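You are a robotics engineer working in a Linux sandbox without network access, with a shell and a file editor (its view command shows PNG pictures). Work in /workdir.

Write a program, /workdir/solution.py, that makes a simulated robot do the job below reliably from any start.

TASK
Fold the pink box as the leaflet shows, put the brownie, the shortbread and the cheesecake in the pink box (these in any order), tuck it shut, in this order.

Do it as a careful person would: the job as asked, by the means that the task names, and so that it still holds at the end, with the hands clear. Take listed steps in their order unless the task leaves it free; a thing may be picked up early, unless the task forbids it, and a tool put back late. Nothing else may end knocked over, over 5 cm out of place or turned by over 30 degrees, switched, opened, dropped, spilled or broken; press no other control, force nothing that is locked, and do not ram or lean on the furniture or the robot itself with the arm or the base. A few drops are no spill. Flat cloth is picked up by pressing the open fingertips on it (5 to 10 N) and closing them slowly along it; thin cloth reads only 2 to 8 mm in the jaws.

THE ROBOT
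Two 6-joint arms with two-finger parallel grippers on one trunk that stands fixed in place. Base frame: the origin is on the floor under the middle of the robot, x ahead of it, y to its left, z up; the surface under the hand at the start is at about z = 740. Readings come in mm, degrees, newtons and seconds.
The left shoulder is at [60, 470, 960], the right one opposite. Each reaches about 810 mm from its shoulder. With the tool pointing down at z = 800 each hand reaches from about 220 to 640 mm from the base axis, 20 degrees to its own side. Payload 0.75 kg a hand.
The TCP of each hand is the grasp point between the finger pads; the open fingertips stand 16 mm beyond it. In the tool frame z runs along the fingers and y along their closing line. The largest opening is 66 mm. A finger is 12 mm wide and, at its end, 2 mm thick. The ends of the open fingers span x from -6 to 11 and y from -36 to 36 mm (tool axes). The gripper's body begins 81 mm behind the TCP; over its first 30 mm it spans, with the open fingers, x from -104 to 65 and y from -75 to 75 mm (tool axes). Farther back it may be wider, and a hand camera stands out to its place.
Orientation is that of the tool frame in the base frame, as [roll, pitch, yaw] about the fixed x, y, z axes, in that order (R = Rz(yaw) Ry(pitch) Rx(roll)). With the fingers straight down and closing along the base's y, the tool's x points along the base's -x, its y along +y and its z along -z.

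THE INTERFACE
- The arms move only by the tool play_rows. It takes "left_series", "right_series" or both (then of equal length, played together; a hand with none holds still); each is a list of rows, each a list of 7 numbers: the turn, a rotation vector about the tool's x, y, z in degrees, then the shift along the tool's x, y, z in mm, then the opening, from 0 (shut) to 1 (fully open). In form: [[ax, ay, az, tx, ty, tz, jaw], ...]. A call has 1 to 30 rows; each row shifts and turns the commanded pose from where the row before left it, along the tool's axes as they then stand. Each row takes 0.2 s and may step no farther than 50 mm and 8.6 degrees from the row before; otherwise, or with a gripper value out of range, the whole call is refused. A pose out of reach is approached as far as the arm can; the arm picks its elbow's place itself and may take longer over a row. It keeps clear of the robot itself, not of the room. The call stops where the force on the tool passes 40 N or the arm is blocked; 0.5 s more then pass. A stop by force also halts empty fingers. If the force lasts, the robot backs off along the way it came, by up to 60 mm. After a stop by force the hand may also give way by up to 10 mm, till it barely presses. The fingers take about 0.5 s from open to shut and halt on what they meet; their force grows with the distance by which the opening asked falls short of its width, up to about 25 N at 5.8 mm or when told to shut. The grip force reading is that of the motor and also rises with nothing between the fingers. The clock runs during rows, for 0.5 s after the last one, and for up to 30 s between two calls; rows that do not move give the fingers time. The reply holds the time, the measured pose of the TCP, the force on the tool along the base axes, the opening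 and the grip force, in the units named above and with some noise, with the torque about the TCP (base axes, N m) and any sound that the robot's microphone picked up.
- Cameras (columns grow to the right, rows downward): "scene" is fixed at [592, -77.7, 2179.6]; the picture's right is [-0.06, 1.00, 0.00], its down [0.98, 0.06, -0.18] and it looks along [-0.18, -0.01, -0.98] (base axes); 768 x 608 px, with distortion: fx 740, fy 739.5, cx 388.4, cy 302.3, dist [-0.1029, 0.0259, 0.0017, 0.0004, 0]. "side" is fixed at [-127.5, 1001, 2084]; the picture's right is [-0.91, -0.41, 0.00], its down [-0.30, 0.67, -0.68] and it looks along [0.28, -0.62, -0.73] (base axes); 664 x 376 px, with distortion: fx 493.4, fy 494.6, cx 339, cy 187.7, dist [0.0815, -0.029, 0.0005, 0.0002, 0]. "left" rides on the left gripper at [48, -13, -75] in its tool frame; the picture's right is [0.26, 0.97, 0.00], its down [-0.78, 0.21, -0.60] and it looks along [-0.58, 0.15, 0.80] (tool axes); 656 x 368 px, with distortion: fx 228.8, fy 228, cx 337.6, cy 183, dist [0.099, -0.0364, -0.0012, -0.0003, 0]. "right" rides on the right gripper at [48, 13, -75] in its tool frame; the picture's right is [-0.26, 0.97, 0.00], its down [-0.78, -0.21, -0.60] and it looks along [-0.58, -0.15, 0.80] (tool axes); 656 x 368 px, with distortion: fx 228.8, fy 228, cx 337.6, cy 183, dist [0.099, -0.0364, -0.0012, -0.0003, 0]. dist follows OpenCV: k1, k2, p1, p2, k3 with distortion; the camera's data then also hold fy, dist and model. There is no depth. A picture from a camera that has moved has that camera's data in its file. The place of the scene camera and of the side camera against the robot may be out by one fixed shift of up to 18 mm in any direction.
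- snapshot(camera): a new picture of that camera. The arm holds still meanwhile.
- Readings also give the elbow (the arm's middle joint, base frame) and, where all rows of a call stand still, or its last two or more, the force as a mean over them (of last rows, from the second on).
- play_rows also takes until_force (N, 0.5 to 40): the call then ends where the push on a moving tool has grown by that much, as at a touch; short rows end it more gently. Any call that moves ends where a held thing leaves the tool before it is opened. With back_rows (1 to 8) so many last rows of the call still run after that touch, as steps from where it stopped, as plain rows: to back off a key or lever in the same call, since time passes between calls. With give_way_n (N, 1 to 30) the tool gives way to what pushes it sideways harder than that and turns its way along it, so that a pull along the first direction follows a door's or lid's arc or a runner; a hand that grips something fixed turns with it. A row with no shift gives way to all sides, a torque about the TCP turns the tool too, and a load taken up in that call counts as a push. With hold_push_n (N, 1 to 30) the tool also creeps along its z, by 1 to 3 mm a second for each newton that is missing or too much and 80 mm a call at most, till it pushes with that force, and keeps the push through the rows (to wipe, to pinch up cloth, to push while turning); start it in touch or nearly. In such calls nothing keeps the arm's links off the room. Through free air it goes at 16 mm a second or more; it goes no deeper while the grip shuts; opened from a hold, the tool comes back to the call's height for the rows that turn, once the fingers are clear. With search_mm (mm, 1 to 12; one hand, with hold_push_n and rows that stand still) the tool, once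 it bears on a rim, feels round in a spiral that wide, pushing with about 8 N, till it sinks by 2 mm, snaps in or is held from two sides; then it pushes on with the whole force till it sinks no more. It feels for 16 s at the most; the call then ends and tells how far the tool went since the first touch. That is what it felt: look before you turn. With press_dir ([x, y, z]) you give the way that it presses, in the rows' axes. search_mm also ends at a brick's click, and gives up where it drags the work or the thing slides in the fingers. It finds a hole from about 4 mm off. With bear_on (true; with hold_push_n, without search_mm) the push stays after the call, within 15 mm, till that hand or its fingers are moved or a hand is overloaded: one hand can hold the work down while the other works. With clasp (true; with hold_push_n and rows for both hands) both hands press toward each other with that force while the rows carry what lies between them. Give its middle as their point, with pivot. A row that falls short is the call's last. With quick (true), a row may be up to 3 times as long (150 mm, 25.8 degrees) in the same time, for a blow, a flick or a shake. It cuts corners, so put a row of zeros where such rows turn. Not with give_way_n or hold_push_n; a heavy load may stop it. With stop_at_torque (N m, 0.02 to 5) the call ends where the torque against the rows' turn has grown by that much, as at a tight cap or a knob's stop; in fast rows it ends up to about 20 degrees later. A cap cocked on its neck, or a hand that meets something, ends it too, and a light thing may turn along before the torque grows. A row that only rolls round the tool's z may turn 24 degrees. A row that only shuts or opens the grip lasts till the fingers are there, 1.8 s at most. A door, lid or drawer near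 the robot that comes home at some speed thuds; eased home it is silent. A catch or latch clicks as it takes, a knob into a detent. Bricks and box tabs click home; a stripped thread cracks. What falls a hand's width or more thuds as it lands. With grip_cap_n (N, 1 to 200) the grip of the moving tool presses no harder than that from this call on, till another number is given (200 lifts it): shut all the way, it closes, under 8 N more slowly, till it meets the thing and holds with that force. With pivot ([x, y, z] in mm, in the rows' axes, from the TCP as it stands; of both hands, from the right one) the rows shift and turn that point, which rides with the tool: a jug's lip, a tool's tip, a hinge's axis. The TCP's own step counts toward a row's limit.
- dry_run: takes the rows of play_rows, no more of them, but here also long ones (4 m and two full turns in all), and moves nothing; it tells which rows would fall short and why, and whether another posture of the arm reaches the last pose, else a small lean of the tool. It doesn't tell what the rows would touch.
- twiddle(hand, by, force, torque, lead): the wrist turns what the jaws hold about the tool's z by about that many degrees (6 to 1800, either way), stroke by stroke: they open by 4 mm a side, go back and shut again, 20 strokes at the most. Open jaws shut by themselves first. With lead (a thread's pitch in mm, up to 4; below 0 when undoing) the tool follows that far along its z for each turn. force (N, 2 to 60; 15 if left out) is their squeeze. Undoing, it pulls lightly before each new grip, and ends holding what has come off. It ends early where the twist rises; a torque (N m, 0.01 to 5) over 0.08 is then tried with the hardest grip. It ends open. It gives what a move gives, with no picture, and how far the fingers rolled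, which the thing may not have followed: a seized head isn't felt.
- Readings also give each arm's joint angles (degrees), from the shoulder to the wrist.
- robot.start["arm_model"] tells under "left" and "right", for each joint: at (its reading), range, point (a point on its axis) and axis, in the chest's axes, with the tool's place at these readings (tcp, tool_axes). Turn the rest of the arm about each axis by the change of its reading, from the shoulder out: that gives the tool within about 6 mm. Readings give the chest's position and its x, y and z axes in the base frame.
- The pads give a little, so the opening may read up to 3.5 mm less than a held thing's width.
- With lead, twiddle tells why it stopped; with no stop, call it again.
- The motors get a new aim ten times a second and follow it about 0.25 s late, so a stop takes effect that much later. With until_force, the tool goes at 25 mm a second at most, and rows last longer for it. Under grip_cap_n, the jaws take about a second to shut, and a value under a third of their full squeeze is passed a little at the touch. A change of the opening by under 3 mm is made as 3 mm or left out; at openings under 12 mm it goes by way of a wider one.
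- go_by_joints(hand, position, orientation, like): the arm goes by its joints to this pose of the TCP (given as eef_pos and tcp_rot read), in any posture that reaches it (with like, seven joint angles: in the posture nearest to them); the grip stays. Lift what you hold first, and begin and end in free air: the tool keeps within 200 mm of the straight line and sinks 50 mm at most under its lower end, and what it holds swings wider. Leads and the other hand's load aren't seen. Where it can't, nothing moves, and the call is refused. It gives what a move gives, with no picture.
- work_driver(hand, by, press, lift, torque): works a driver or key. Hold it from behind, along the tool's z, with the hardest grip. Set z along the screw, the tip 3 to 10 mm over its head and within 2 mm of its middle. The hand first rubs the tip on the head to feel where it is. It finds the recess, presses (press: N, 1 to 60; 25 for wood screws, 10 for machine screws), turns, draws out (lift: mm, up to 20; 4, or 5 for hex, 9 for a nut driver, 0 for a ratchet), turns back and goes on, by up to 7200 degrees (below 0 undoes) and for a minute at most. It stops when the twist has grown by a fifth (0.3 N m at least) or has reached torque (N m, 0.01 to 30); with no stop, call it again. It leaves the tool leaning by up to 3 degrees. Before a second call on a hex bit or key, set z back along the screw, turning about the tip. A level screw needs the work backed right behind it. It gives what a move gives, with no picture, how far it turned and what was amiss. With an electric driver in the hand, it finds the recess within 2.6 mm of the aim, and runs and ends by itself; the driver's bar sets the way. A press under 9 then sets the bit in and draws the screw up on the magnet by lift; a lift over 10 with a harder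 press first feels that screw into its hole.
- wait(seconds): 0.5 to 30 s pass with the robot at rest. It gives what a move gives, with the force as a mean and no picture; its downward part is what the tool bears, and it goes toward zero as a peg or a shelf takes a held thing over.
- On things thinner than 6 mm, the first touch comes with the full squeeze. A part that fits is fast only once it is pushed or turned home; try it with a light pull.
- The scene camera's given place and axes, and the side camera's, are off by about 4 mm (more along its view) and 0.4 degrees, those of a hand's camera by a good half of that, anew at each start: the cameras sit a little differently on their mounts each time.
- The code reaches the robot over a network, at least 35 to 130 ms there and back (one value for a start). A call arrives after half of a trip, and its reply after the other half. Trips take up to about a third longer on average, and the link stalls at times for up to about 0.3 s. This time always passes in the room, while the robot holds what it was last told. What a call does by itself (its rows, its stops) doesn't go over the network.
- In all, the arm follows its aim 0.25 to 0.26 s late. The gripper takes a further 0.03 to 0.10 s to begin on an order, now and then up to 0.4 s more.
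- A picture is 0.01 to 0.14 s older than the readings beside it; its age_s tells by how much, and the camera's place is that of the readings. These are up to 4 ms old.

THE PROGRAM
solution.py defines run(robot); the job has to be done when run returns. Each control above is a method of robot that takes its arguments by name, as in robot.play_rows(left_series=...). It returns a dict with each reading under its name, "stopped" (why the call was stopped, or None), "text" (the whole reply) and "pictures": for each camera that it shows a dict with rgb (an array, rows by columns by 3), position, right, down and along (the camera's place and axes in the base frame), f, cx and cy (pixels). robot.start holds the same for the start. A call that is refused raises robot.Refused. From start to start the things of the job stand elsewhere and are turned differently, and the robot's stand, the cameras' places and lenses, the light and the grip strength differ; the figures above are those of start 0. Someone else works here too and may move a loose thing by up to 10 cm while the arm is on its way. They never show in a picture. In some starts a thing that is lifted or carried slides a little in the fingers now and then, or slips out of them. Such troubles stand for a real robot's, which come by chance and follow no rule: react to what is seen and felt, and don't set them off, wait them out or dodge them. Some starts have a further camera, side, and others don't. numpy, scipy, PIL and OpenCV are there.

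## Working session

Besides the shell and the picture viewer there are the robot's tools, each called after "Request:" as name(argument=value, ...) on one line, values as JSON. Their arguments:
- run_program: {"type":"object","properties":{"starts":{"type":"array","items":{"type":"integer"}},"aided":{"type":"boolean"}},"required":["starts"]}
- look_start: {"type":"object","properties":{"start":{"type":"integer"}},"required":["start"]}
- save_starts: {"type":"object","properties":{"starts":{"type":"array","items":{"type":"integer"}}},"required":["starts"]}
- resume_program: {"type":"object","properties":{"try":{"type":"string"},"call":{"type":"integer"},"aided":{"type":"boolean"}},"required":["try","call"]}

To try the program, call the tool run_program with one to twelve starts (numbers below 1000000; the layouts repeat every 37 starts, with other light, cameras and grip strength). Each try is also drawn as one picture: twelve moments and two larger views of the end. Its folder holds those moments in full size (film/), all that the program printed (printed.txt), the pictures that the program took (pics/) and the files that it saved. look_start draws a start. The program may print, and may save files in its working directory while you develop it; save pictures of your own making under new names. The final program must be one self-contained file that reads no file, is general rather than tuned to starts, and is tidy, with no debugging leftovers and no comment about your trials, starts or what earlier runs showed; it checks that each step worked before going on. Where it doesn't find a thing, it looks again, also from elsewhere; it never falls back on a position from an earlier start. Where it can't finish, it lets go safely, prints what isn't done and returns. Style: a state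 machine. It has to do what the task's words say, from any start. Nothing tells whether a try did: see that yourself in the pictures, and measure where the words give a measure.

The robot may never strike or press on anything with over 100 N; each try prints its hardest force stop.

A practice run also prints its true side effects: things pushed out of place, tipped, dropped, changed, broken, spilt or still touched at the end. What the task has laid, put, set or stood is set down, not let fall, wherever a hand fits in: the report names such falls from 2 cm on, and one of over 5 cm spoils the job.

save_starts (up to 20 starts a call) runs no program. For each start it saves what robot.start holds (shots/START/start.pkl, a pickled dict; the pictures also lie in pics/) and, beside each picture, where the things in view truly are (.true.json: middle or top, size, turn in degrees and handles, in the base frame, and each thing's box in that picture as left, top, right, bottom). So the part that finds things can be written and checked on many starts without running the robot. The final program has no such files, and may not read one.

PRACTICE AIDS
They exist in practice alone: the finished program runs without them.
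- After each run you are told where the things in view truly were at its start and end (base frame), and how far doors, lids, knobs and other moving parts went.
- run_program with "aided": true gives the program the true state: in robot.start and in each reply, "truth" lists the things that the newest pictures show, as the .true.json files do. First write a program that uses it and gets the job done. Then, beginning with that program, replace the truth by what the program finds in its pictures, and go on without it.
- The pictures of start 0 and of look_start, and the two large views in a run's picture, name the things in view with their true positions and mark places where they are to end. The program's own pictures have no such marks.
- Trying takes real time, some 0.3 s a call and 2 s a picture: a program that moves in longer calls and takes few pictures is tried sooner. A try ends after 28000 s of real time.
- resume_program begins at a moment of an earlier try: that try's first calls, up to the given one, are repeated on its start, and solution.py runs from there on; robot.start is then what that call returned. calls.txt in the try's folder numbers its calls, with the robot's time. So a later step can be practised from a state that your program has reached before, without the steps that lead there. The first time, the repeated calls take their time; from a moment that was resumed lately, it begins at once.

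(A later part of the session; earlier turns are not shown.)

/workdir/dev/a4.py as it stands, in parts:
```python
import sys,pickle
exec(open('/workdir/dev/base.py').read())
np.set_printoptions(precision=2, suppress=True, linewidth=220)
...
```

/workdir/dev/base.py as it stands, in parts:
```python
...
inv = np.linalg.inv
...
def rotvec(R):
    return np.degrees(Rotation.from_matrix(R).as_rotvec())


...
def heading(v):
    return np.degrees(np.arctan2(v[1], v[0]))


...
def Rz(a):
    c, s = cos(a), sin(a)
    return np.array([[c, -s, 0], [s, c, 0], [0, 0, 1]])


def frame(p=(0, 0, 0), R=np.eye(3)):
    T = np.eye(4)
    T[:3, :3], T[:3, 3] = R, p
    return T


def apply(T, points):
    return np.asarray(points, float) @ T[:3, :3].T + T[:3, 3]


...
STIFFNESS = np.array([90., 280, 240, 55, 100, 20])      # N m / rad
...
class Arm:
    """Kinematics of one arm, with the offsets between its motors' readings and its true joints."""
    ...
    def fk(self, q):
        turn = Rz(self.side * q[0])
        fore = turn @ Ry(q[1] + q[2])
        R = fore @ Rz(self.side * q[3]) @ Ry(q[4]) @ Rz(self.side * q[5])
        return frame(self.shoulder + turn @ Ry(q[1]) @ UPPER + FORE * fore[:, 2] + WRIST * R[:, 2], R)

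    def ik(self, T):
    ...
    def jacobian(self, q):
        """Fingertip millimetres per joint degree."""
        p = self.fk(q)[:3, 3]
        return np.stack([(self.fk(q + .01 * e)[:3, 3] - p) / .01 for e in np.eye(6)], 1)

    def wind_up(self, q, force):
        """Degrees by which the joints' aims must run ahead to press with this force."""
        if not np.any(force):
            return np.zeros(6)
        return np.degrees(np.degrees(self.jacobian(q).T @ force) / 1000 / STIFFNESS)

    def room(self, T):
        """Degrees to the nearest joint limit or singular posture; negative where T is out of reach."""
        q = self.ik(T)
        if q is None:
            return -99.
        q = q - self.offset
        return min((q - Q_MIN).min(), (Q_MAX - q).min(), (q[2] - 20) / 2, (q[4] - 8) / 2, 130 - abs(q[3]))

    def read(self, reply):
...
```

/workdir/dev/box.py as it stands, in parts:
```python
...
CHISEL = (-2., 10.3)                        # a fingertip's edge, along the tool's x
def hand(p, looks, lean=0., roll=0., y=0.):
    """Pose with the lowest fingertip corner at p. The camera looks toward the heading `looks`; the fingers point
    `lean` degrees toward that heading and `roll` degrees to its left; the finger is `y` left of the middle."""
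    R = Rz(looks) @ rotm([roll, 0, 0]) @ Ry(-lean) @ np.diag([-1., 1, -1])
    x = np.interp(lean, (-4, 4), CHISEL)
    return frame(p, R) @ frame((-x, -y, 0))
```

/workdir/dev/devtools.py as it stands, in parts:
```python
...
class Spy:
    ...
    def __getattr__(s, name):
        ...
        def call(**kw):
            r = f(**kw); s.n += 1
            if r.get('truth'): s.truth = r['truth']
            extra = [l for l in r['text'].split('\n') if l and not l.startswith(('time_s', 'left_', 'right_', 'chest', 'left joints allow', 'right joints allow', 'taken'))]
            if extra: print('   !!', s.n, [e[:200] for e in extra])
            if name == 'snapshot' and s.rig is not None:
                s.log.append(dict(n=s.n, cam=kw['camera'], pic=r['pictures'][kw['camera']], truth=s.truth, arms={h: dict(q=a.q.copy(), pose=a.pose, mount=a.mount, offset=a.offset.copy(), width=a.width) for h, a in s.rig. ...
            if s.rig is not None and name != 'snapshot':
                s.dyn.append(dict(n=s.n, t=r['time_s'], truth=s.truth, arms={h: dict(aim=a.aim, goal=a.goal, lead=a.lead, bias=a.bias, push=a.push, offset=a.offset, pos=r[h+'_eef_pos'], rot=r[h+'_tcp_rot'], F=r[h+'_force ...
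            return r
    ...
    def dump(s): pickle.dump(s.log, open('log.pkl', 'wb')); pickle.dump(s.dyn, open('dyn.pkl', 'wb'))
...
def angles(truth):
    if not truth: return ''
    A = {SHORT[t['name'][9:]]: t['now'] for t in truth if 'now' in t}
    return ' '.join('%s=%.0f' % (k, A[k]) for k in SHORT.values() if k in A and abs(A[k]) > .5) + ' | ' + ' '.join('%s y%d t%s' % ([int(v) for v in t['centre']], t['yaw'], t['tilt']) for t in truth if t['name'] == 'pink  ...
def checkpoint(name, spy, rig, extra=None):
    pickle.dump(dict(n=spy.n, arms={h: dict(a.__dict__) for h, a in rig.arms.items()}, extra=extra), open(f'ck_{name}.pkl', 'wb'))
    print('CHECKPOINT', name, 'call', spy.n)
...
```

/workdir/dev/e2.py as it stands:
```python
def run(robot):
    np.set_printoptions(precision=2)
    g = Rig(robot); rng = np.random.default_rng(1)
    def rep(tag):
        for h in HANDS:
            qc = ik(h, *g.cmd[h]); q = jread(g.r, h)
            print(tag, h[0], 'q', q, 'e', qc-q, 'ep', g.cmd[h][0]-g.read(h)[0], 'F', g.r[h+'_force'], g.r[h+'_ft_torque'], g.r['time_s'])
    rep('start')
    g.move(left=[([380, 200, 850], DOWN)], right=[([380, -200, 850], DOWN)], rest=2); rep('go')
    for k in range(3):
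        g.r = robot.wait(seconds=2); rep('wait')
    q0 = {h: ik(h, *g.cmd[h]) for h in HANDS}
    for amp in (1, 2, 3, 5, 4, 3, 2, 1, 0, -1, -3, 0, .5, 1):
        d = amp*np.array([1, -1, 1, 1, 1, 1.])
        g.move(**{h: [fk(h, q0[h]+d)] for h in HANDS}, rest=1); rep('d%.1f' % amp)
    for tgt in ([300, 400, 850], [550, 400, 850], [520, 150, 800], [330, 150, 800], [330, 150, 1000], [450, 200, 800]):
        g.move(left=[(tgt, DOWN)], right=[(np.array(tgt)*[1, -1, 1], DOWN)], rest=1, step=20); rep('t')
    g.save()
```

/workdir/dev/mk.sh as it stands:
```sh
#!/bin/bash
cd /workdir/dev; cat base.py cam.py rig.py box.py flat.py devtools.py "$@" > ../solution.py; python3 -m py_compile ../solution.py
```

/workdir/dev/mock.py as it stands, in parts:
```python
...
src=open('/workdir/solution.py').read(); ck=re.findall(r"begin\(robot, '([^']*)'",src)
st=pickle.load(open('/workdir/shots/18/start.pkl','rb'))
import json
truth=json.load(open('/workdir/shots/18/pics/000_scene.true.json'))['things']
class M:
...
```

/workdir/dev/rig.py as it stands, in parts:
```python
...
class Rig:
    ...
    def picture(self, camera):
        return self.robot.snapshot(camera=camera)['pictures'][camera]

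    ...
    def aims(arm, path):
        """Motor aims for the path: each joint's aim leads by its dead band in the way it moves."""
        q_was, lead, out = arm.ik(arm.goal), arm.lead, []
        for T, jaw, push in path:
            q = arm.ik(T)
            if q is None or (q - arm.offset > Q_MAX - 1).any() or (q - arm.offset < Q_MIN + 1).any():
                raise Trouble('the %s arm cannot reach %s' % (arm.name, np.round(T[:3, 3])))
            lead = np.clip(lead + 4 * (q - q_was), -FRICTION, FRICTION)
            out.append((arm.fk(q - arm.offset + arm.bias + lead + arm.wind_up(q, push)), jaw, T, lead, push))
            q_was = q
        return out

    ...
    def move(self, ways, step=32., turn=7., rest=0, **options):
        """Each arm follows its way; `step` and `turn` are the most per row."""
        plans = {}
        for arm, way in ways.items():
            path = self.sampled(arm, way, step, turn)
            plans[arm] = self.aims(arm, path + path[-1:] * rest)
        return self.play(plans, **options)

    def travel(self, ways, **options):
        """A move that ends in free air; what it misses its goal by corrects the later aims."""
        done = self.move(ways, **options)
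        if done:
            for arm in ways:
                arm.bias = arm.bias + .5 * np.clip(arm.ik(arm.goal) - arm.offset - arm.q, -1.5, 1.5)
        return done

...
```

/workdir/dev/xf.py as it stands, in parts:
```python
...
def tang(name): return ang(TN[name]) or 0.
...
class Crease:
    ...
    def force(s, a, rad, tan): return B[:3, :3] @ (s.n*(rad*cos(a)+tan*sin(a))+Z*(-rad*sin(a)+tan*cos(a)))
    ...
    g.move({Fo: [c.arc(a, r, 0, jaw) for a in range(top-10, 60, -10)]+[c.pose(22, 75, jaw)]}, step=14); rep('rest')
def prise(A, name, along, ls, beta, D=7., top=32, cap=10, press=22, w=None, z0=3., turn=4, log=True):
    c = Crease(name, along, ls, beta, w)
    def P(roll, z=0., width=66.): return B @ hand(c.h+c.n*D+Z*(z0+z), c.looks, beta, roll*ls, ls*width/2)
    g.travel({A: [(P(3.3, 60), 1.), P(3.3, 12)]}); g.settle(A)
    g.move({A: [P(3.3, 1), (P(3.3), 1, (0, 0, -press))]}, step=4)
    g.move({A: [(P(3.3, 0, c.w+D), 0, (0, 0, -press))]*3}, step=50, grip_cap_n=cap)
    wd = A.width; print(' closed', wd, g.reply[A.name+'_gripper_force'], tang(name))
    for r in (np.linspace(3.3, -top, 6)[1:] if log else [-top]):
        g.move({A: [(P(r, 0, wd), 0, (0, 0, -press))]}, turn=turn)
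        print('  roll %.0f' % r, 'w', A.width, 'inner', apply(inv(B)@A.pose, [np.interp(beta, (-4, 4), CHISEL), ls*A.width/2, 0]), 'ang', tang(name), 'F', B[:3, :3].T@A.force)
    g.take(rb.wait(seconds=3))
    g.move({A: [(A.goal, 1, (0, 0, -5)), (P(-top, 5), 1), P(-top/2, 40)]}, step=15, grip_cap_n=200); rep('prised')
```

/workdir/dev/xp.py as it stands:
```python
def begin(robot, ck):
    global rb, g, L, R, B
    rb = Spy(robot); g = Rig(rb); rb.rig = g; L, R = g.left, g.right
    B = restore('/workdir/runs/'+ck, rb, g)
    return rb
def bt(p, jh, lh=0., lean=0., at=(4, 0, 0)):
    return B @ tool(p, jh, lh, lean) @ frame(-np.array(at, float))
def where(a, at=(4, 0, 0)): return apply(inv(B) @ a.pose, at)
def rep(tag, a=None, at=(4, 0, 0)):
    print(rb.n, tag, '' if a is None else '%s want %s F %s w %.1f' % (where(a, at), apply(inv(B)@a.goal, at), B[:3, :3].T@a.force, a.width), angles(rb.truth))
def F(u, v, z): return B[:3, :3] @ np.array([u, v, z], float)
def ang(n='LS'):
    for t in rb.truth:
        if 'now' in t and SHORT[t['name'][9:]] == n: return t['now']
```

```bash
cd /workdir; cat > dev/dy.py <<'EOF'
import sys,pickle
for f in ('base','box','devtools'): exec(open(f'/workdir/dev/{f}.py').read())
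d=pickle.load(open(f'/workdir/runs/{sys.argv[1]}/dyn.pkl','rb')); h=sys.argv[2]; lo,hi=int(sys.argv[3]),int(sys.argv[4])
A=Arm(h)
for e in d:
    if lo<=e['n']<=hi:
        a=e['arms'][h]; Rm=Rotation.from_euler('xyz',a['rot'],degrees=True).as_matrix(); T=frame(a['pos'],Rm)@frame((0,0,16))
        q=A.ik(T); P=A.fk(q+a['offset'])
        print(e['n'],'t%.1f'%e['t'],'tip',P[:3,3],'err',(P-a['goal'])[:3,3],rotvec(P[:3,:3]@a['goal'][:3,:3].T),'aim',(a['aim']-T)[:3,3],'F',np.array(a['F']),'w',a['w'],angles(e['truth']))
EOF
python3 dev/dy.py 025_start23 right 38 58
```

```text
39 t55.0 tip [ 509.8 -115.9  749.1] err [-4.  -2.8 -7. ] [-0.6  1.2 -0.2] aim [ 3.2 -3.3 -2.2] F [-7.2 -4.3  2.1] w 65.9  | [396, -62, 741] y178 t0
40 t55.9 tip [ 517.4 -111.7  754.6] err [ 3.5  1.4 -1.5] [ 0.2 -0.3  0.1] aim [ 6.8 -0.7 13.2] F [-1.1 -0.5 -2.3] w 65.9  | [396, -62, 741] y178 t0
41 t56.9 tip [ 517.7 -111.7  755.1] err [ 3.9  1.4 -1. ] [ 0.3 -0.4  0.1] aim [ 0.7 -0.  11.7] F [ 4.8  2.6 -2.6] w 65.9  | [396, -62, 741] y178 t0
42 t57.9 tip [ 516.5 -112.6  756.8] err [2.6 0.5 0.7] [ 0.3 -0.5 -0. ] aim [-0.4  0.2 10.8] F [ 9.4  4.9 -2.3] w 65.9  | [396, -62, 741] y178 t0
43 t60.4 tip [ 513.9 -113.5  744.8] err [ 0.1 -0.4  0.7] [ 0.  -0.7  0.3] aim [-16.8 -14.1 -33.7] F [ 2.   1.2 21.1] w 65.4  | [396, -62, 741] y178 t0
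44 t61.5 tip [ 511.2 -114.4  744.7] err [ 1.2 -1.5  0.4] [ 0.  -0.8 -0.1] aim [-14.2 -10.2 -21.7] F [ 8.5  5.4 11.1] w 57.8  | [398, -63, 741] y177 t0
45 t62.5 tip [ 510.  -115.   747.8] err [ 0.5 -2.1 -0.1] [-0.1  0.  -0.3] aim [-15.3 -10.9 -21.5] F [ 8.9  6.4 10.8] w 57.4 LS=7 | [397, -63, 741] y177 t0
46 t64.0 tip [ 507.6 -116.1  751.4] err [-1.2 -3.3 -0. ] [ 0.4  0.  -0.3] aim [-15.5 -10.1 -22.1] F [ 8.5  5.9 11.8] w 57.0 LS=15 | [395, -64, 741] y177 t0
47 t65.5 tip [ 505.8 -117.5  754.5] err [-1.8 -4.7 -0.3] [ 0.2  0.2 -0.3] aim [-16.2  -9.3 -22.4] F [6.1 3.2 9.3] w 54.2 LS=22 | [394, -65, 741] y177 t0
48 t66.6 tip [ 500.5 -118.2  754.5] err [-5.6 -5.5 -3.5] [-0.5  0.9 -0.1] aim [-12.8  -9.1 -19.5] F [ 6.3  4.6 10.1] w 40.3 LS=5 | [393, -65, 741] y177 t0
49 t67.8 tip [ 492.7 -118.6  750.5] err [-11.5  -6.  -10.5] [-1.1  1.8  0. ] aim [ -6.4  -7.9 -12.3] F [0.9 1.9 5.1] w 16.5 LS=5 | [396, -66, 741] y177 t0
50 t71.4 tip [ 489.9 -120.8  746.1] err [-14.3  -8.1 -14.9] [-1.5  2.1  0.2] aim [-3.6 -5.7 -8. ] F [1.  0.1 3.6] w 0.0 LS=5 | [397, -66, 741] y177 t0
51 t73.2 tip [ 512.1 -113.7  802.7] err [ 0.2 -0.7  7.7] [ 0.5 -0.9 -0.1] aim [ 3.3 -0.7 -2.1] F [-6.1 -4.5  0.8] w 65.9 LS=5 | [377, -68, 741] y180 t0
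53 t75.8 tip [282.5 -44.5 763.7] err [0.9 2.4 7.6] [ 0.9 -1.2  0.4] aim [-3.3 -5.2 -7.1] F [1.2 1.8 2. ] w 65.9 LS=5 | [377, -68, 741] y180 t0
54 t76.8 tip [281.2 -47.7 755.6] err [-0.4 -0.9 -0.5] [ 0.   0.1 -0.1] aim [ 1.8 -1.1 -2.7] F [-3.  -4.9  1.5] w 65.9 LS=5 | [377, -68, 741] y180 t0
55 t77.8 tip [281.5 -46.8 756.4] err [-0.1  0.   0.3] [ 0.   0.1 -0.1] aim [ 2.2 -1.1 -2. ] F [-3.3 -3.8  1.2] w 65.9 LS=5 | [377, -68, 741] y180 t0
56 t80.2 tip [282.4 -46.4 746.7] err [0.8 0.5 2.6] [ 0.2  0.3 -0.4] aim [ -9.2 -19.5 -29.4] F [-2.3 -5.  26.7] w 65.9 LS=5 | [377, -67, 742] y179 t0
57 t81.7 tip [274.5 -45.3 745.7] err [-11.    1.8   1.4] [-0.6  1.4  0.5] aim [  2.5 -21.7 -28.2] F [-8.2 -7.2 33.3] w 49.3 LS=5 rb=1 | [377, -67, 742] y179 t0
58 t83.1 tip [280.5 -45.1 745.4] err [-9.7  2.2 -1.6] [-0.4  0.7  1.3] aim [  1.3 -20.8 -24.9] F [-4.4 -3.  21.3] w 26.2 LS=5 rb=1 | [378, -66, 741] y179 t0
```

```bash
cd /workdir; python3 - <<'EOF'
s=open('dev/xf.py').read()
s=s[:s.index('def prise')]
s+='''def retruth(pic=True):
    global B
    if pic: g.picture('scene')
    T = {t['name']: t for t in rb.truth}; t = T['pink box']; c = np.array(t['centre'][:2], float); a = t['yaw']-90
    if 'pink box lid' in T and abs(T['pink box lid'].get('now', 0)) < 2 and abs(T.get('pink box back wall', {}).get('now', 0)) < 2: a = (a+heading(c-T['pink box lid']['centre'][:2]))/2
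    B = frame([c[0]+1.5, c[1]-.5, 740], Rz(a))
def prise(A, name, along, ls, beta, D=7., top=30, cap=7, press=27, bias=4., w=None, z0=3., turn=4, parts=3):
    c = Crease(name, along, ls, beta, w)
    def P(roll, z=0., width=66.): return B @ hand(c.h+c.n*D+Z*(z0+z), c.looks, beta, roll*ls, ls*width/2)
    g.travel({A: [(P(3.3, 60), 1.), P(3.3, 12)]})
    g.move({A: [P(3.3, 1), (P(3.3), 1, (0, 0, -press))]}, step=4)
    f = c.force(0, bias, -press)
    g.move({A: [(P(3.3, 0, c.w+D), 0, f)]*3}, step=50, grip_cap_n=cap)
    wd = A.width; print(' closed', wd, g.reply[A.name+'_gripper_force'], tang(name), B[:3, :3].T@A.force)
    for r in np.linspace(3.3, -top, parts+1)[1:]:
        g.move({A: [(P(r, 0, wd), 0, f)]}, turn=turn)
        print('  roll %.0f' % r, 'w', A.width, 'inner', apply(inv(B)@A.pose, [np.interp(beta, (-4, 4), CHISEL), ls*A.width/2, 0]), 'ang', tang(name), 'F', B[:3, :3].T@A.force)
    g.move({A: [(A.goal, 1, (0, 0, -5)), (P(-top, 5), 1), P(-top/2, 40)]}, step=15, grip_cap_n=200); rep('prised')
'''
open('dev/xf.py','w').write(s)
EOF
cat > dev/f2.py <<'EOF'
def run(robot):
    global B
    begin(robot, '022_start23/ck_cal.pkl')
    retruth()
    prise(R, 'far side', -55, 1, 12); retruth()
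    prise(R, 'near side', 0, -1, 12, top=25); retruth()
    prise(R, 'far wing', -250, 1, 0, D=12); retruth()
    prise(R, 'near wing', -250, -1, 0, D=12, top=25); retruth()
    prise(R, 'flap', 0, 1, 0, D=12); retruth()
    rep('end')
    checkpoint('a', rb, g, B); rb.dump()
EOF
dev/mk.sh xp.py xf.py f2.py; python3 dev/mock.py 2>&1 | tail -3
```

```text
  File "/workdir/solution.py", line 233, in aims
    raise Trouble('the %s arm cannot reach %s' % (arm.name, np.round(T[:3, 3])))
<run_path>.Trouble: the right arm cannot reach [251.  30. 745.]
```

```bash
cd /workdir; python3 - <<'EOF'
s=open('dev/mock.py').read()
s=s.replace("st=pickle.load(open('/workdir/shots/18/start.pkl','rb'))","S=re.findall(r'start(\\d+)',ck[-1])[0]; st=pickle.load(open(f'/workdir/shots/{S}/start.pkl','rb'))")
s=s.replace("truth=json.load(open('/workdir/shots/18/pics/000_scene.true.json'))['things']","truth=pickle.load(open('/workdir/runs/'+ck[-1],'rb')).get('truth') or json.load(open(f'/workdir/shots/{S}/pics/000_scene.true.json'))['things']")
open('dev/mock.py','w').write(s)
s=open('dev/devtools.py').read()
s=s.replace("extra=extra), open","extra=extra, truth=spy.truth), open")
open('dev/devtools.py','w').write(s)
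EOF
dev/mk.sh xp.py xf.py f2.py; python3 dev/mock.py 2>&1 | tail -3
```

```text
mock ok
```

Request:
resume_program(try="022_start23", call=37, aided=true)

```text
start 23: the program crashed; ended at 101 s after 33 calls; force stops 2, the hardest at 44 N; side effects: none; picture: runs/026_start23/film.png
truly, at the start (base frame, mm): pink box middle [396.0, -62.0, 741.0], turned 178.0 degrees; brownie middle [436.0, 206.0, 751.0], turned -148.0 degrees; pink box inside top [396.0, -64.0, 743.0], turned 178.0 degrees; shortbread middle [308.0, 267.0, 749.0], turned -5.0 degrees; cheesecake middle [529.0, 270.0, 751.0], turned 179.0 degrees; pink box right side middle [279.0, -57.0, 741.0], turned to 0.0 degrees (shut 90.0, open 0.0); pink box front wall middle [401.0, 60.0, 741.0], turned to -0.0 degrees (shut 90.0, open 0.0); pink box back wall middle [391.0, -184.0, 741.0], turned to -0.0 degrees (shut 90.0, open 0.0); pink box right front ear middle [284.0, 65.0, 741.0], turned to -0.0 degrees (shut 90.0, open 0.0); pink box right back ear middle [274.0, -179.0, 741.0], turned to 0.0 degrees (shut 90.0, open 0.0); pink box wall top middle [402.0, 89.0, 741.0], turned to -0.0 degrees (shut 90.0, open 0.0); pink box left side middle [513.0, -67.0, 741.0], turned to 0.0 degrees (shut 90.0, open 0.0); pink box inner wall middle [404.0, 117.0, 741.0], turned to 0.0 degrees (shut 90.0, open 0.0); pink box left front ear middle [518.0, 55.0, 741.0], turned to -0.0 degrees (shut 90.0, open 0.0); pink box left back ear middle [508.0, -189.0, 741.0], turned to 0.0 degrees (shut 90.0, open 0.0); pink box lid middle [386.0, -301.0, 741.0], turned to 0.0 degrees (shut 90.0, open 0.0)
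truly, at the end (base frame, mm): pink box middle [390.0, -61.0, 742.0], turned -178.0 degrees; brownie middle [436.0, 206.0, 751.0], turned -148.0 degrees; pink box inside top [390.0, -63.0, 743.0], turned -178.0 degrees; shortbread middle [308.0, 267.0, 749.0], turned -5.0 degrees; cheesecake middle [529.0, 270.0, 751.0], turned 179.0 degrees; pink box right lid wing middle [290.0, -307.0, 744.0], turned to 7.8 degrees (shut 90.0, open 0.0); pink box right back ear middle [277.0, -186.0, 742.0], turned to 0.5 degrees (shut 90.0, open 0.0); pink box lid middle [397.0, -300.0, 741.0], turned to 0.1 degrees (shut 90.0, open 0.0); pink box lid flap middle [400.0, -413.0, 742.0], turned to 0.5 degrees (shut 90.0, open 0.0); pink box back wall middle [394.0, -183.0, 742.0], turned to -0.1 degrees (shut 90.0, open 0.0); pink box inner wall middle [386.0, 118.0, 742.0], turned to -0.0 degrees (shut 90.0, open 0.0); pink box left lid wing middle [504.0, -301.0, 742.0], turned to 0.7 degrees (shut 90.0, open 0.0); pink box wall top middle [386.0, 90.0, 742.0], turned to -0.1 degrees (shut 90.0, open 0.0); pink box right side middle [273.0, -64.0, 742.0], turned to 0.2 degrees (shut 90.0, open 0.0); pink box right front ear middle [270.0, 58.0, 742.0], turned to 0.4 degrees (shut 90.0, open 0.0); pink box front wall middle [387.0, 61.0, 742.0], turned to 0.1 degrees (shut 90.0, open 0.0)
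truly, parts that move: pink box right side turns from 90 (shut) to 0 (open) degrees: 0 at the start, 0 to 0.3 on the way, 0.2 at the end; pink box front wall turns from 90 (shut) to 0 (open) degrees: -0 at the start, -0 to 0.4 on the way, 0.1 at the end; pink box back wall turns from 90 (shut) to 0 (open) degrees: -0 at the start, -0.2 to 0.2 on the way, -0.1 at the end; pink box right front ear turns from 90 (shut) to 0 (open) degrees: -0 at the start, -0 to 0.5 on the way, 0.4 at the end; pink box right back ear turns from 90 (shut) to 0 (open) degrees: 0 at the start, 0 to 0.8 on the way, 0.5 at the end; pink box wall top turns from 90 (shut) to 0 (open) degrees: -0 at the start, -0.1 to -0 on the way, -0.1 at the end; pink box left side turns from 90 (shut) to 0 (open) degrees: 0 at the start, 0 to 0.5 on the way, 0.4 at the end; pink box inner wall turns from 90 (shut) to 0 (open) degrees: 0 at the start, 0 to 0 on the way, -0 at the end
dest at 40 N']
   !! 57 ['stops so far: 1, the hardest at 40 N']
 closed 52.3 3.3 -0.2 [  1.5 -11.1  17.7]
   !! 58 ['stops so far: 1, the hardest at 40 N']
  roll -8 w 29.0 inner [-256.4  -83.5    4.3] ang 0.3 F [-0.7 -3.  24.6]
   !! 59 ['stops so far: 1, the hardest at 40 N']
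  roll -19 w 6.7 inner [-256.1  -85.     4.4] ang 0.3 F [-1.9  3.6 26.1]
   !! 60 ['stops so far: 1, the hardest at 40 N']
  roll -30 w 0.0 inner [-255.8  -86.4    4.5] ang 0.3 F [-0.5  0.8 13.4]
   !! 61 ['stops so far: 1, the hardest at 40 N']
61 prised  LW=1 | [399, -72, 742] y175 t0
   !! 63 ['stops so far: 1, the hardest at 40 N']
   !! 64 ['stops so far: 2, the hardest at 44 N', 'stopped in row 10 (right hand): the force on the tool passed its limit at 44 N (the readings are from after the stop); the commanded pose is now the measured one']
   STOP stopped in row 10 (right hand): the force on the tool passed its limit at 44 N (the readings are from after the stop); the commanded pose is now the measured one []
   !! 65 ['stops so far: 2, the hardest at 44 N']
 closed 49.4 0.0 0.3 [-2.8  5.7 23.3]
   !! 66 ['stops so far: 2, the hardest at 44 N']
  roll -6 w 48.3 inner [-249.3   79.3    4. ] ang 11.4 F [-2.7 10.  22.7]
   !! 67 ['stops so far: 2, the hardest at 44 N']
  roll -16 w 47.7 inner [-249.    78.9    3.8] ang 21.7 F [-3.   8.6 23.1]
   !! 68 ['stops so far: 2, the hardest at 44 N']
  roll -25 w 46.9 inner [-248.7   78.8    4.4] ang 32.0 F [-1.7  9.5 24.8]
   !! 69 ['stops so far: 2, the hardest at 44 N']
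69 prised  LW=1 RW=8 | [390, -61, 742] y-178 t0
Traceback (most recent call last):
  File "solution.py", line 560, in run
    prise(R, 'flap', 0, 1, 0, D=12); retruth()
    ~~~~~^^^^^^^^^^^^^^^^^^^^^^^^^^
  File "solution.py", line 543, in prise
    g.travel({A: [(P(3.3, 60), 1.), P(3.3, 12)]})
    ~~~~~~~~^^^^^^^^^^^^^^^^^^^^^^^^^^^^^^^^^^^^^
  File "solution.py", line 287, in travel
    done = self.move(ways, **options)
  File "solution.py", line 282, in move
    plans[arm] = self.aims(arm, path + path[-1:] * rest)
                 ~~~~~~~~~^^^^^^^^^^^^^^^^^^^^^^^^^^^^^^
  File "solution.py", line 233, in aims
    raise Trouble('the %s arm cannot reach %s' % (arm.name, np.round(T[:3, 3])))
<run_path>.Trouble: the right arm cannot reach [335.  51. 797.]
```

```bash
cd /workdir; grep -v "stops so far: ., the hardest at 4. N'\]$" runs/026_start23/printed.txt | cut -c1-220; sed -i "s/'right joints allow', 'taken'/'right joints allow', 'taken', 'stops so far'/" dev/devtools.py
```

```text
 closed 59.2 5.6 0.1 [  5.1 -14.3  19.5]
  roll -8 w 34.6 inner [-56.8 -90.6   3.5] ang 0.2 F [-3.2  2.  24.9]
  roll -19 w 12.5 inner [-56.5 -91.6   3.8] ang 0.2 F [-2.6  1.5 25. ]
  roll -30 w 0.0 inner [-55.3 -94.8   4. ] ang 0.2 F [ 5.1 -4.2 13. ]
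45 prised   | [391, -62, 741] y177 t0
 closed 58.9 6.3 0.1 [-2.8  7.9 26.2]
  roll -6 w 31.4 inner [-0.3 91.9  2.9] ang 0.1 F [ 0.3  2.8 19.1]
  roll -16 w 2.6 inner [-6.4 98.5  3.5] ang 0.2 F [ 2.1 -0.5 14.6]
  roll -25 w 0.0 inner [ -8.8 100.2   3.1] ang 0.1 F [ 1.7  1.1 10.2]
   !! 53 ['stops so far: 1, the hardest at 40 N', 'stopped in row 2 (right hand): the force on the tool passed its limit at 40 N (the readings are from after the stop); the commanded pose is now the measured one']
   STOP stopped in row 2 (right hand): the force on the tool passed its limit at 40 N (the readings are from after the stop); the commanded pose is now the measured one []
53 prised  rb=1 | [399, -64, 741] y177 t0
 closed 52.3 3.3 -0.2 [  1.5 -11.1  17.7]
  roll -8 w 29.0 inner [-256.4  -83.5    4.3] ang 0.3 F [-0.7 -3.  24.6]
  roll -19 w 6.7 inner [-256.1  -85.     4.4] ang 0.3 F [-1.9  3.6 26.1]
  roll -30 w 0.0 inner [-255.8  -86.4    4.5] ang 0.3 F [-0.5  0.8 13.4]
61 prised  LW=1 | [399, -72, 742] y175 t0
   !! 64 ['stops so far: 2, the hardest at 44 N', 'stopped in row 10 (right hand): the force on the tool passed its limit at 44 N (the readings are from after the stop); the commanded pose is now the measured one']
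   STOP stopped in row 10 (right hand): the force on the tool passed its limit at 44 N (the readings are from after the stop); the commanded pose is now the measured one []
 closed 49.4 0.0 0.3 [-2.8  5.7 23.3]
  roll -6 w 48.3 inner [-249.3   79.3    4. ] ang 11.4 F [-2.7 10.  22.7]
  roll -16 w 47.7 inner [-249.    78.9    3.8] ang 21.7 F [-3.   8.6 23.1]
  roll -25 w 46.9 inner [-248.7   78.8    4.4] ang 32.0 F [-1.7  9.5 24.8]
69 prised  LW=1 RW=8 | [390, -61, 742] y-178 t0
Traceback (most recent call last):
  File "solution.py", line 560, in run
    prise(R, 'flap', 0, 1, 0, D=12); retruth()
    ~~~~~^^^^^^^^^^^^^^^^^^^^^^^^^^
  File "solution.py", line 543, in prise
    g.travel({A: [(P(3.3, 60), 1.), P(3.3, 12)]})
    ~~~~~~~~^^^^^^^^^^^^^^^^^^^^^^^^^^^^^^^^^^^^^
  File "solution.py", line 287, in travel
    done = self.move(ways, **options)
  File "solution.py", line 282, in move
    plans[arm] = self.aims(arm, path + path[-1:] * rest)
                 ~~~~~~~~~^^^^^^^^^^^^^^^^^^^^^^^^^^^^^^
  File "solution.py", line 233, in aims
    raise Trouble('the %s arm cannot reach %s' % (arm.name, np.round(T[:3, 3])))
<run_path>.Trouble: the right arm cannot reach [335.  51. 797.]
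```

```bash
cd /workdir; python3 - <<'EOF'
s=open('dev/xf.py').read()
s=s.replace("cap=7, press=27","cap=9, press=23")
s=s.replace("""    g.move({A: [(P(3.3, 0, c.w+D), 0, f)]*3}, step=50, grip_cap_n=cap)
""","""    for k in range(3):
        g.move({A: [(P(3.3, 0, c.w+D), 0, f)]*2}, step=50, grip_cap_n=cap); print('  (%.1f %.1f)' % (A.width, g.reply[A.name+'_gripper_force']), end='')
""")
s=s.replace("'w', A.width,","'w', A.width, g.reply[A.name+'_gripper_force'],")
s=s.replace("(A.goal, 1, (0, 0, -5)), (P(-top, 5), 1), P(-top/2, 40)]}, step=15, grip_cap_n=200)","(P(-top, 0, wd), 0, (0, 0, -3)), (P(-top, 2), 1), (P(-top, 6), 1), P(-top/2, 40)]}, step=12)")
open('dev/xf.py','w').write(s)
EOF
sed -i "s/'flap', 0, 1, 0/'flap', 0, -1, 0/" dev/f2.py;  dev/mk.sh xp.py xf.py f2.py; python3 dev/mock.py 2>&1 | tail -3
```

```text
  File "/workdir/solution.py", line 233, in aims
    raise Trouble('the %s arm cannot reach %s' % (arm.name, np.round(T[:3, 3])))
<run_path>.Trouble: the right arm cannot reach [ 380. -414.  753.]
```

```bash
cd /workdir; sed -i "s/'flap', 0, -1, 0/'flap', 0, 1, 0/" dev/f2.py; sed -i "s/a = (a+heading(c-T\['pink box lid'\]\['centre'\]\[:2\]))\/2/a = a+wrap(heading(c-T['pink box lid']['centre'][:2])-a)\/2/" dev/xf.py; dev/mk.sh xp.py xf.py f2.py; python3 dev/mock.py 2>&1 | tail -3
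```

```text
mock ok
```

Request:
resume_program(try="022_start23", call=37, aided=true)

```text
start 23: the program ran to its end; ended at 129 s after 51 calls; force stops 6, the hardest at 41 N; side effects: none; picture: runs/027_start23/film.png
truly, at the start (base frame, mm): pink box middle [396.0, -62.0, 741.0], turned 178.0 degrees; brownie middle [436.0, 206.0, 751.0], turned -148.0 degrees; pink box inside top [396.0, -64.0, 743.0], turned 178.0 degrees; shortbread middle [308.0, 267.0, 749.0], turned -5.0 degrees; cheesecake middle [529.0, 270.0, 751.0], turned 179.0 degrees; pink box right side middle [279.0, -57.0, 741.0], turned to 0.0 degrees (shut 90.0, open 0.0); pink box front wall middle [401.0, 60.0, 741.0], turned to -0.0 degrees (shut 90.0, open 0.0); pink box back wall middle [391.0, -184.0, 741.0], turned to -0.0 degrees (shut 90.0, open 0.0); pink box right front ear middle [284.0, 65.0, 741.0], turned to -0.0 degrees (shut 90.0, open 0.0); pink box right back ear middle [274.0, -179.0, 741.0], turned to 0.0 degrees (shut 90.0, open 0.0); pink box wall top middle [402.0, 89.0, 741.0], turned to -0.0 degrees (shut 90.0, open 0.0); pink box left side middle [513.0, -67.0, 741.0], turned to 0.0 degrees (shut 90.0, open 0.0); pink box inner wall middle [404.0, 117.0, 741.0], turned to 0.0 degrees (shut 90.0, open 0.0); pink box left front ear middle [518.0, 55.0, 741.0], turned to -0.0 degrees (shut 90.0, open 0.0); pink box left back ear middle [508.0, -189.0, 741.0], turned to 0.0 degrees (shut 90.0, open 0.0); pink box lid middle [386.0, -301.0, 741.0], turned to 0.0 degrees (shut 90.0, open 0.0)
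truly, at the end (base frame, mm): pink box middle [410.0, -68.0, 742.0], turned 178.0 degrees; brownie middle [436.0, 206.0, 751.0], turned -148.0 degrees; pink box inside top [410.0, -70.0, 743.0], turned 178.0 degrees; shortbread middle [308.0, 267.0, 749.0], turned -5.0 degrees; cheesecake middle [529.0, 270.0, 751.0], turned 179.0 degrees; pink box lid flap middle [395.0, -419.0, 742.0], turned to 0.5 degrees (shut 90.0, open 0.0); pink box lid middle [399.0, -307.0, 741.0], turned to 0.2 degrees (shut 90.0, open 0.0); pink box right lid wing middle [293.0, -306.0, 745.0], turned to 10.7 degrees (shut 90.0, open 0.0); pink box left lid wing middle [506.0, -315.0, 742.0], turned to 2.3 degrees (shut 90.0, open 0.0); pink box back wall middle [405.0, -190.0, 742.0], turned to -0.2 degrees (shut 90.0, open 0.0); pink box inner wall middle [418.0, 111.0, 742.0], turned to -0.0 degrees (shut 90.0, open 0.0); pink box wall top middle [416.0, 83.0, 741.0], turned to 0.0 degrees (shut 90.0, open 0.0); pink box right front ear middle [298.0, 59.0, 742.0], turned to 0.2 degrees (shut 90.0, open 0.0); pink box right back ear middle [288.0, -185.0, 742.0], turned to 0.3 degrees (shut 90.0, open 0.0); pink box left back ear middle [521.0, -195.0, 745.0], turned to 0.1 degrees (shut 90.0, open 0.0); pink box front wall middle [415.0, 54.0, 741.0], turned to 0.0 degrees (shut 90.0, open 0.0)
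truly, parts that move: pink box right side turns from 90 (shut) to 0 (open) degrees: 0 at the start, 0 to 0.3 on the way, 0.3 at the end; pink box front wall turns from 90 (shut) to 0 (open) degrees: -0 at the start, -0 to 0.4 on the way, 0 at the end; pink box back wall turns from 90 (shut) to 0 (open) degrees: -0 at the start, -0.2 to 0.1 on the way, -0.2 at the end; pink box right front ear turns from 90 (shut) to 0 (open) degrees: -0 at the start, -0 to 0.2 on the way, 0.2 at the end; pink box right back ear turns from 90 (shut) to 0 (open) degrees: 0 at the start, 0 to 0.3 on the way, 0.3 at the end; pink box wall top turns from 90 (shut) to 0 (open) degrees: -0 at the start, -0 to -0 on the way, 0 at the end; pink box left side turns from 90 (shut) to 0 (open) degrees: 0 at the start, 0 to 22.9 on the way, 7.8 at the end; pink box inner wall turns from 90 (shut) to 0 (open) degrees: 0 at the start, 0 to 0 on the way, -0 at the end
'stopped in row 2 (right hand): the force on the tool passed its limit at 40 N (the readings are from after the stop); the commanded pose is now the measured one']
   STOP stopped in row 2 (right hand): the force on the tool passed its limit at 40 N (the readings are from after the stop); the commanded pose is now the measured one []
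  (57.9 1.6)   !! 72 ['stopped in row 2 (right hand): the force on the tool passed its limit at 40 N (the readings are from after the stop); the commanded pose is now the measured one']
   STOP stopped in row 2 (right hand): the force on the tool passed its limit at 40 N (the readings are from after the stop); the commanded pose is now the measured one []
  (51.5 0.6)  (47.5 8.5) closed 47.5 8.5 0.2 [-3.1 10.9 37.4]
   !! 74 ['stopped in row 2 (right hand): the force on the tool passed its limit at 40 N (the readings are from after the stop); the commanded pose is now the measured one']
   STOP stopped in row 2 (right hand): the force on the tool passed its limit at 40 N (the readings are from after the stop); the commanded pose is now the measured one []
  roll -6 w 46.9 7.0 inner [-247.8   81.1    3.9] ang 0.6 F [ 0.7 -0.2  5.7]
  roll -16 w 45.6 6.5 inner [-247.1   81.     3.9] ang 20.8 F [-3.7 14.6 35.6]
  roll -25 w 45.0 8.4 inner [-246.9   80.8    4. ] ang 31.3 F [-0.1 13.  33.6]
77 prised  LW=2 RW=11 | [406, -64, 742] y177 t0
   !! 80 ['stopped in row 9 (right hand): the force on the tool passed its limit at 41 N (the readings are from after the stop); the commanded pose is now the measured one']
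   STOP stopped in row 9 (right hand): the force on the tool passed its limit at 41 N (the readings are from after the stop); the commanded pose is now the measured one []
   !! 81 ['stopped in row 2 (right hand): the force on the tool passed its limit at 40 N (the readings are from after the stop); the commanded pose is now the measured one']
   STOP stopped in row 2 (right hand): the force on the tool passed its limit at 40 N (the readings are from after the stop); the commanded pose is now the measured one []
  (57.9 0.0)  (57.6 8.7)  (57.4 8.1) closed 57.4 8.1 0.5 [-10.   11.3  34.3]
  roll -8 w 41.6 0.1 inner [-325.3    1.9    4. ] ang 0.5 F [-4.2  5.7 27.3]
  roll -19 w 14.1 0.2 inner [-328.7    2.1    4.6] ang 0.5 F [ 2.2  2.2 12.2]
  roll -30 w 0.0 1.8 inner [-338.6    6.3    4.8] ang 0.5 F [-3.3  3.4  1.8]
87 prised  LW=2 RW=11 | [410, -68, 742] y178 t0
88 end  LW=2 RW=11 | [410, -68, 742] y178 t0
CHECKPOINT a call 88
```

```bash
cd /workdir; cat $(ls -d runs/* | tail -1)/printed.txt | cut -c1-220
```

```text
  (58.9 3.6)  (55.7 6.6)  (55.5 6.0) closed 55.5 6.0 0.0 [ 3.9 -9.  17. ]
  roll -8 w 54.9 9.1 inner [-57.  -85.    3.7] ang 10.7 F [  5.4 -10.9  16.6]
  roll -19 w 54.2 6.8 inner [-57.3 -84.8   4.1] ang 22.9 F [ 5.  -9.4 16.7]
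   !! 46 ['stopped in row 3 (right hand): the force on the tool passed its limit at 40 N (the readings are from after the stop); the commanded pose is now the measured one']
   STOP stopped in row 3 (right hand): the force on the tool passed its limit at 40 N (the readings are from after the stop); the commanded pose is now the measured one []
  roll -30 w 0.0 0.0 inner [-56.7 -91.3   4.4] ang 7.8 F [ 0.9 -0.2  3. ]
47 prised  LS=8 | [395, -63, 741] y177 t0
  (62.2 7.5)  (62.1 6.6)  (62.1 7.1) closed 62.1 7.1 0.1 [-9.1 10.5 29.4]
  roll -6 w 36.2 0.1 inner [-4.7 88.8  3.1] ang 0.1 F [-4.1  4.1 22. ]
  roll -16 w 17.0 0.1 inner [-4.7 89.4  3.5] ang 0.1 F [ 0.9 -1.  14.1]
  roll -25 w 0.0 10.2 inner [-9.5 97.4  3.7] ang 0.1 F [-0.1  0.8 10.5]
57 prised  LS=8 | [401, -65, 742] y177 t0
  (58.2 4.2)  (49.9 8.0)  (49.9 7.3) closed 49.9 7.3 0.1 [ 0.5 -8.6 14.2]
  roll -8 w 49.4 6.3 inner [-251.5  -73.8    4.3] ang 12.4 F [ 2.4 -9.8 15.2]
  roll -19 w 0.0 1.1 inner [-250.5  -81.7    4.3] ang 2.3 F [-1.7  3.2 17.4]
  roll -30 w 0.0 0.0 inner [-250.8  -82.     4.4] ang 2.3 F [-0.2  0.3  8.9]
67 prised  LS=8 LW=2 | [401, -64, 742] y177 t0
   !! 71 ['stopped in row 2 (right hand): the force on the tool passed its limit at 40 N (the readings are from after the stop); the commanded pose is now the measured one']
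   STOP stopped in row 2 (right hand): the force on the tool passed its limit at 40 N (the readings are from after the stop); the commanded pose is now the measured one []
  (57.9 1.6)   !! 72 ['stopped in row 2 (right hand): the force on the tool passed its limit at 40 N (the readings are from after the stop); the commanded pose is now the measured one']
   STOP stopped in row 2 (right hand): the force on the tool passed its limit at 40 N (the readings are from after the stop); the commanded pose is now the measured one []
  (51.5 0.6)  (47.5 8.5) closed 47.5 8.5 0.2 [-3.1 10.9 37.4]
   !! 74 ['stopped in row 2 (right hand): the force on the tool passed its limit at 40 N (the readings are from after the stop); the commanded pose is now the measured one']
   STOP stopped in row 2 (right hand): the force on the tool passed its limit at 40 N (the readings are from after the stop); the commanded pose is now the measured one []
  roll -6 w 46.9 7.0 inner [-247.8   81.1    3.9] ang 0.6 F [ 0.7 -0.2  5.7]
  roll -16 w 45.6 6.5 inner [-247.1   81.     3.9] ang 20.8 F [-3.7 14.6 35.6]
  roll -25 w 45.0 8.4 inner [-246.9   80.8    4. ] ang 31.3 F [-0.1 13.  33.6]
77 prised  LW=2 RW=11 | [406, -64, 742] y177 t0
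   !! 80 ['stopped in row 9 (right hand): the force on the tool passed its limit at 41 N (the readings are from after the stop); the commanded pose is now the measured one']
   STOP stopped in row 9 (right hand): the force on the tool passed its limit at 41 N (the readings are from after the stop); the commanded pose is now the measured one []
   !! 81 ['stopped in row 2 (right hand): the force on the tool passed its limit at 40 N (the readings are from after the stop); the commanded pose is now the measured one']
   STOP stopped in row 2 (right hand): the force on the tool passed its limit at 40 N (the readings are from after the stop); the commanded pose is now the measured one []
  (57.9 0.0)  (57.6 8.7)  (57.4 8.1) closed 57.4 8.1 0.5 [-10.   11.3  34.3]
  roll -8 w 41.6 0.1 inner [-325.3    1.9    4. ] ang 0.5 F [-4.2  5.7 27.3]
  roll -19 w 14.1 0.2 inner [-328.7    2.1    4.6] ang 0.5 F [ 2.2  2.2 12.2]
  roll -30 w 0.0 1.8 inner [-338.6    6.3    4.8] ang 0.5 F [-3.3  3.4  1.8]
87 prised  LW=2 RW=11 | [410, -68, 742] y178 t0
88 end  LW=2 RW=11 | [410, -68, 742] y178 t0
CHECKPOINT a call 88
```

```bash
cd /workdir; python3 - <<'EOF'
s=open('dev/base.py').read()
s=s.replace('''    def room(self, T):''','''    def force_of(self, q, ahead):
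        """Force that the motors add at the fingertips where their aims run this far ahead."""
        R = self.fk(q)[:3, :3]
        turns = np.stack([rotvec(self.fk(q + .01 * e)[:3, :3] @ R.T) / .01 for e in np.eye(6)], 1)
        J = np.vstack([np.degrees(self.jacobian(q)) / 1000, turns])
        return np.linalg.solve(J.T, STIFFNESS * np.radians(ahead))[:3]

    def room(self, T):''')
open('dev/base.py','w').write(s)
s=open('dev/rig.py').read()
s=s.replace('''            out.append((arm.fk(q - arm.offset + arm.bias + lead + arm.wind_up(q, push)), jaw, T, lead, push))''','''            firm = np.clip((-push[2] - 8) / 10, 0, 1)
            force = push - firm * arm.force_of(q, lead)[2] * Z if firm else push
            out.append((arm.fk(q - arm.offset + arm.bias + lead + arm.wind_up(q, force)), jaw, T, lead, push))''')
open('dev/rig.py','w').write(s)
s=open('dev/xf.py').read()
s=s[:s.index('def prise')]
s+='''def prise(A, name, along, ls, beta, top=30, cap=12, press=28, bias=8., w=None, turn=4, parts=3):
    c = Crease(name, along, ls, beta, w); span = min(62, c.w+14); j = span/66
    def P(roll, out=0., z=0.):
        o = np.sqrt(span**2-9)
        return B @ hand(c.h-c.n*(c.w+out)+Z*z, c.looks, beta, roll*ls, -ls*span/2)
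    def Q(roll, z=0.): return B @ hand(c.h+c.n*(span-c.w+3)+Z*(3+z), c.looks, beta, roll*ls, ls*span/2)
    g.travel({A: [(P(6, 8, 60), j), P(6, 8, 12)]})
    g.move({A: [P(6, 8, 1), (P(6, 8), j, (0, 0, -3)), (P(6, -3), j, (0, 0, -3)), (Q(3.3), j, (0, 0, -6)), (Q(3.3), j, (0, 0, -press))]}, step=4)
    print(name, 'pressed', A.width, B[:3, :3].T@A.force, angles(rb.truth))
    f = c.force(0, bias, -press)
    g.move({A: [(Q(3.3), 0, f)]*3}, step=50, grip_cap_n=cap)
    print(' closed', A.width, g.reply[A.name+'_gripper_force'], tang(name), B[:3, :3].T@A.force)
    for r in np.linspace(3.3, -top, parts+1)[1:]:
        g.move({A: [(Q(r), 0, f)]}, turn=turn)
        print('  roll %.0f' % r, 'w', A.width, g.reply[A.name+'_gripper_force'], 'inner', apply(inv(B)@A.pose, [np.interp(beta, (-4, 4), CHISEL), ls*A.width/2, 0]), 'ang', tang(name), 'F', B[:3, :3].T@A.force, angles(rb.truth).split('|')[1])
    g.move({A: [(Q(-top), 0, (0, 0, -3)), (Q(-top, 2), 1), (Q(-top, 6), 1), Q(-top/2, 40)]}, step=12); rep('prised')
'''
open('dev/xf.py','w').write(s)
EOF
dev/mk.sh xp.py xf.py f2.py; python3 dev/mock.py 2>&1 | tail -3
```

```text
    prise(R, 'far wing', -250, 1, 0, D=12); retruth()
    ~~~~~^^^^^^^^^^^^^^^^^^^^^^^^^^^^^^^^^
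TypeError: prise() got an unexpected keyword argument 'D'
```

Request:
resume_program(try="022_start23", call=37, aided=true)

```text
start 23: the program crashed; ended at 80 s after 17 calls; force stops 0; side effects: none; picture: runs/028_start23/film.png
truly, at the start (base frame, mm): pink box middle [396.0, -62.0, 741.0], turned 178.0 degrees; brownie middle [436.0, 206.0, 751.0], turned -148.0 degrees; pink box inside top [396.0, -64.0, 743.0], turned 178.0 degrees; shortbread middle [308.0, 267.0, 749.0], turned -5.0 degrees; cheesecake middle [529.0, 270.0, 751.0], turned 179.0 degrees; pink box right side middle [279.0, -57.0, 741.0], turned to 0.0 degrees (shut 90.0, open 0.0); pink box front wall middle [401.0, 60.0, 741.0], turned to -0.0 degrees (shut 90.0, open 0.0); pink box back wall middle [391.0, -184.0, 741.0], turned to -0.0 degrees (shut 90.0, open 0.0); pink box right front ear middle [284.0, 65.0, 741.0], turned to -0.0 degrees (shut 90.0, open 0.0); pink box right back ear middle [274.0, -179.0, 741.0], turned to 0.0 degrees (shut 90.0, open 0.0); pink box wall top middle [402.0, 89.0, 741.0], turned to -0.0 degrees (shut 90.0, open 0.0); pink box left side middle [513.0, -67.0, 741.0], turned to 0.0 degrees (shut 90.0, open 0.0); pink box inner wall middle [404.0, 117.0, 741.0], turned to 0.0 degrees (shut 90.0, open 0.0); pink box left front ear middle [518.0, 55.0, 741.0], turned to -0.0 degrees (shut 90.0, open 0.0); pink box left back ear middle [508.0, -189.0, 741.0], turned to 0.0 degrees (shut 90.0, open 0.0); pink box lid middle [386.0, -301.0, 741.0], turned to 0.0 degrees (shut 90.0, open 0.0)
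truly, at the end (base frame, mm): pink box middle [394.0, -62.0, 741.0], turned 178.0 degrees; brownie middle [436.0, 206.0, 751.0], turned -148.0 degrees; pink box inside top [394.0, -63.0, 743.0], turned 178.0 degrees; shortbread middle [308.0, 267.0, 749.0], turned -5.0 degrees; cheesecake middle [529.0, 270.0, 751.0], turned 179.0 degrees; pink box right side middle [277.0, -57.0, 745.0], turned to 7.0 degrees (shut 90.0, open 0.0); pink box right front ear middle [282.0, 66.0, 745.0], turned to 0.4 degrees (shut 90.0, open 0.0); pink box right back ear middle [272.0, -178.0, 745.0], turned to 0.2 degrees (shut 90.0, open 0.0); pink box front wall middle [399.0, 61.0, 742.0], turned to 0.1 degrees (shut 90.0, open 0.0); pink box back wall middle [389.0, -184.0, 741.0], turned to 0.0 degrees (shut 90.0, open 0.0); pink box wall top middle [400.0, 89.0, 742.0], turned to -0.1 degrees (shut 90.0, open 0.0); pink box inner wall middle [402.0, 118.0, 742.0], turned to -0.0 degrees (shut 90.0, open 0.0); pink box left side middle [510.0, -66.0, 748.0], turned to 14.3 degrees (shut 90.0, open 0.0); pink box right lid wing middle [277.0, -300.0, 742.0], turned to 0.0 degrees (shut 90.0, open 0.0); pink box left front ear middle [515.0, 56.0, 748.0], turned to -0.0 degrees (shut 90.0, open 0.0); pink box left back ear middle [505.0, -188.0, 748.0], turned to 0.1 degrees (shut 90.0, open 0.0)
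truly, parts that move: pink box right side turns from 90 (shut) to 0 (open) degrees: 0 at the start, 0 to 27.8 on the way, 7 at the end; pink box front wall turns from 90 (shut) to 0 (open) degrees: -0 at the start, -0 to 0.3 on the way, 0.1 at the end; pink box back wall turns from 90 (shut) to 0 (open) degrees: -0 at the start, -0 to 0.2 on the way, 0 at the end; pink box right front ear turns from 90 (shut) to 0 (open) degrees: -0 at the start, -0 to 0.4 on the way, 0.4 at the end; pink box right back ear turns from 90 (shut) to 0 (open) degrees: 0 at the start, 0 to 0.2 on the way, 0.2 at the end; pink box wall top turns from 90 (shut) to 0 (open) degrees: -0 at the start, -0.1 to -0 on the way, -0.1 at the end; pink box left side turns from 90 (shut) to 0 (open) degrees: 0 at the start, 0 to 37.3 on the way, 14.3 at the end; pink box inner wall turns from 90 (shut) to 0 (open) degrees: 0 at the start, 0 to 0 on the way, -0 at the end
far side pressed 61.3 [ 4.4 -7.4 22.7]  | [396, -62, 741] y178 t0
 closed 58.6 9.5 0.1 [ 1.3 -8.3 24.3]
  roll -8 w 58.1 9.4 inner [-58.5 -80.8   3.7] ang 11.5 F [  8.2 -18.1  24.7]  [393, -63, 741] y177 t0
  roll -19 w 57.1 9.6 inner [-58.9 -80.    3.9] ang 24.3 F [  3.3 -11.6  28.7]  [392, -63, 741] y177 t0
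  roll -30 w 55.8 9.5 inner [-58.9 -79.6   4.2] ang 37.3 F [  5.6 -13.9  26.6]  [391, -63, 741] y177 t0
45 prised  LS=14 | [383, -63, 741] y178 t0
near side pressed 63.7 [-7.3  6.4 28. ] LS=14 | [383, -63, 741] y178 t0
 closed 62.1 9.4 0.1 [-11.   15.8  30.2]
  roll -6 w 54.1 9.4 inner [ 0.2 81.1  3. ] ang 7.7 F [-4.5 10.  21.1]  [388, -62, 741] y178 t0
  roll -16 w 53.4 9.0 inner [ 0.3 81.4  3.4] ang 17.9 F [-4.2 10.5 21.1]  [388, -62, 741] y178 t0
  roll -25 w 53.0 9.9 inner [ 0.7 80.9  3.8] ang 27.8 F [-4.5 10.7 21.3]  [388, -62, 741] y178 t0
53 prised  LS=14 RS=7 | [394, -62, 741] y178 t0
Traceback (most recent call last):
  File "solution.py", line 571, in run
    prise(R, 'far wing', -250, 1, 0, D=12); retruth()
    ~~~~~^^^^^^^^^^^^^^^^^^^^^^^^^^^^^^^^^
TypeError: prise() got an unexpected keyword argument 'D'
```

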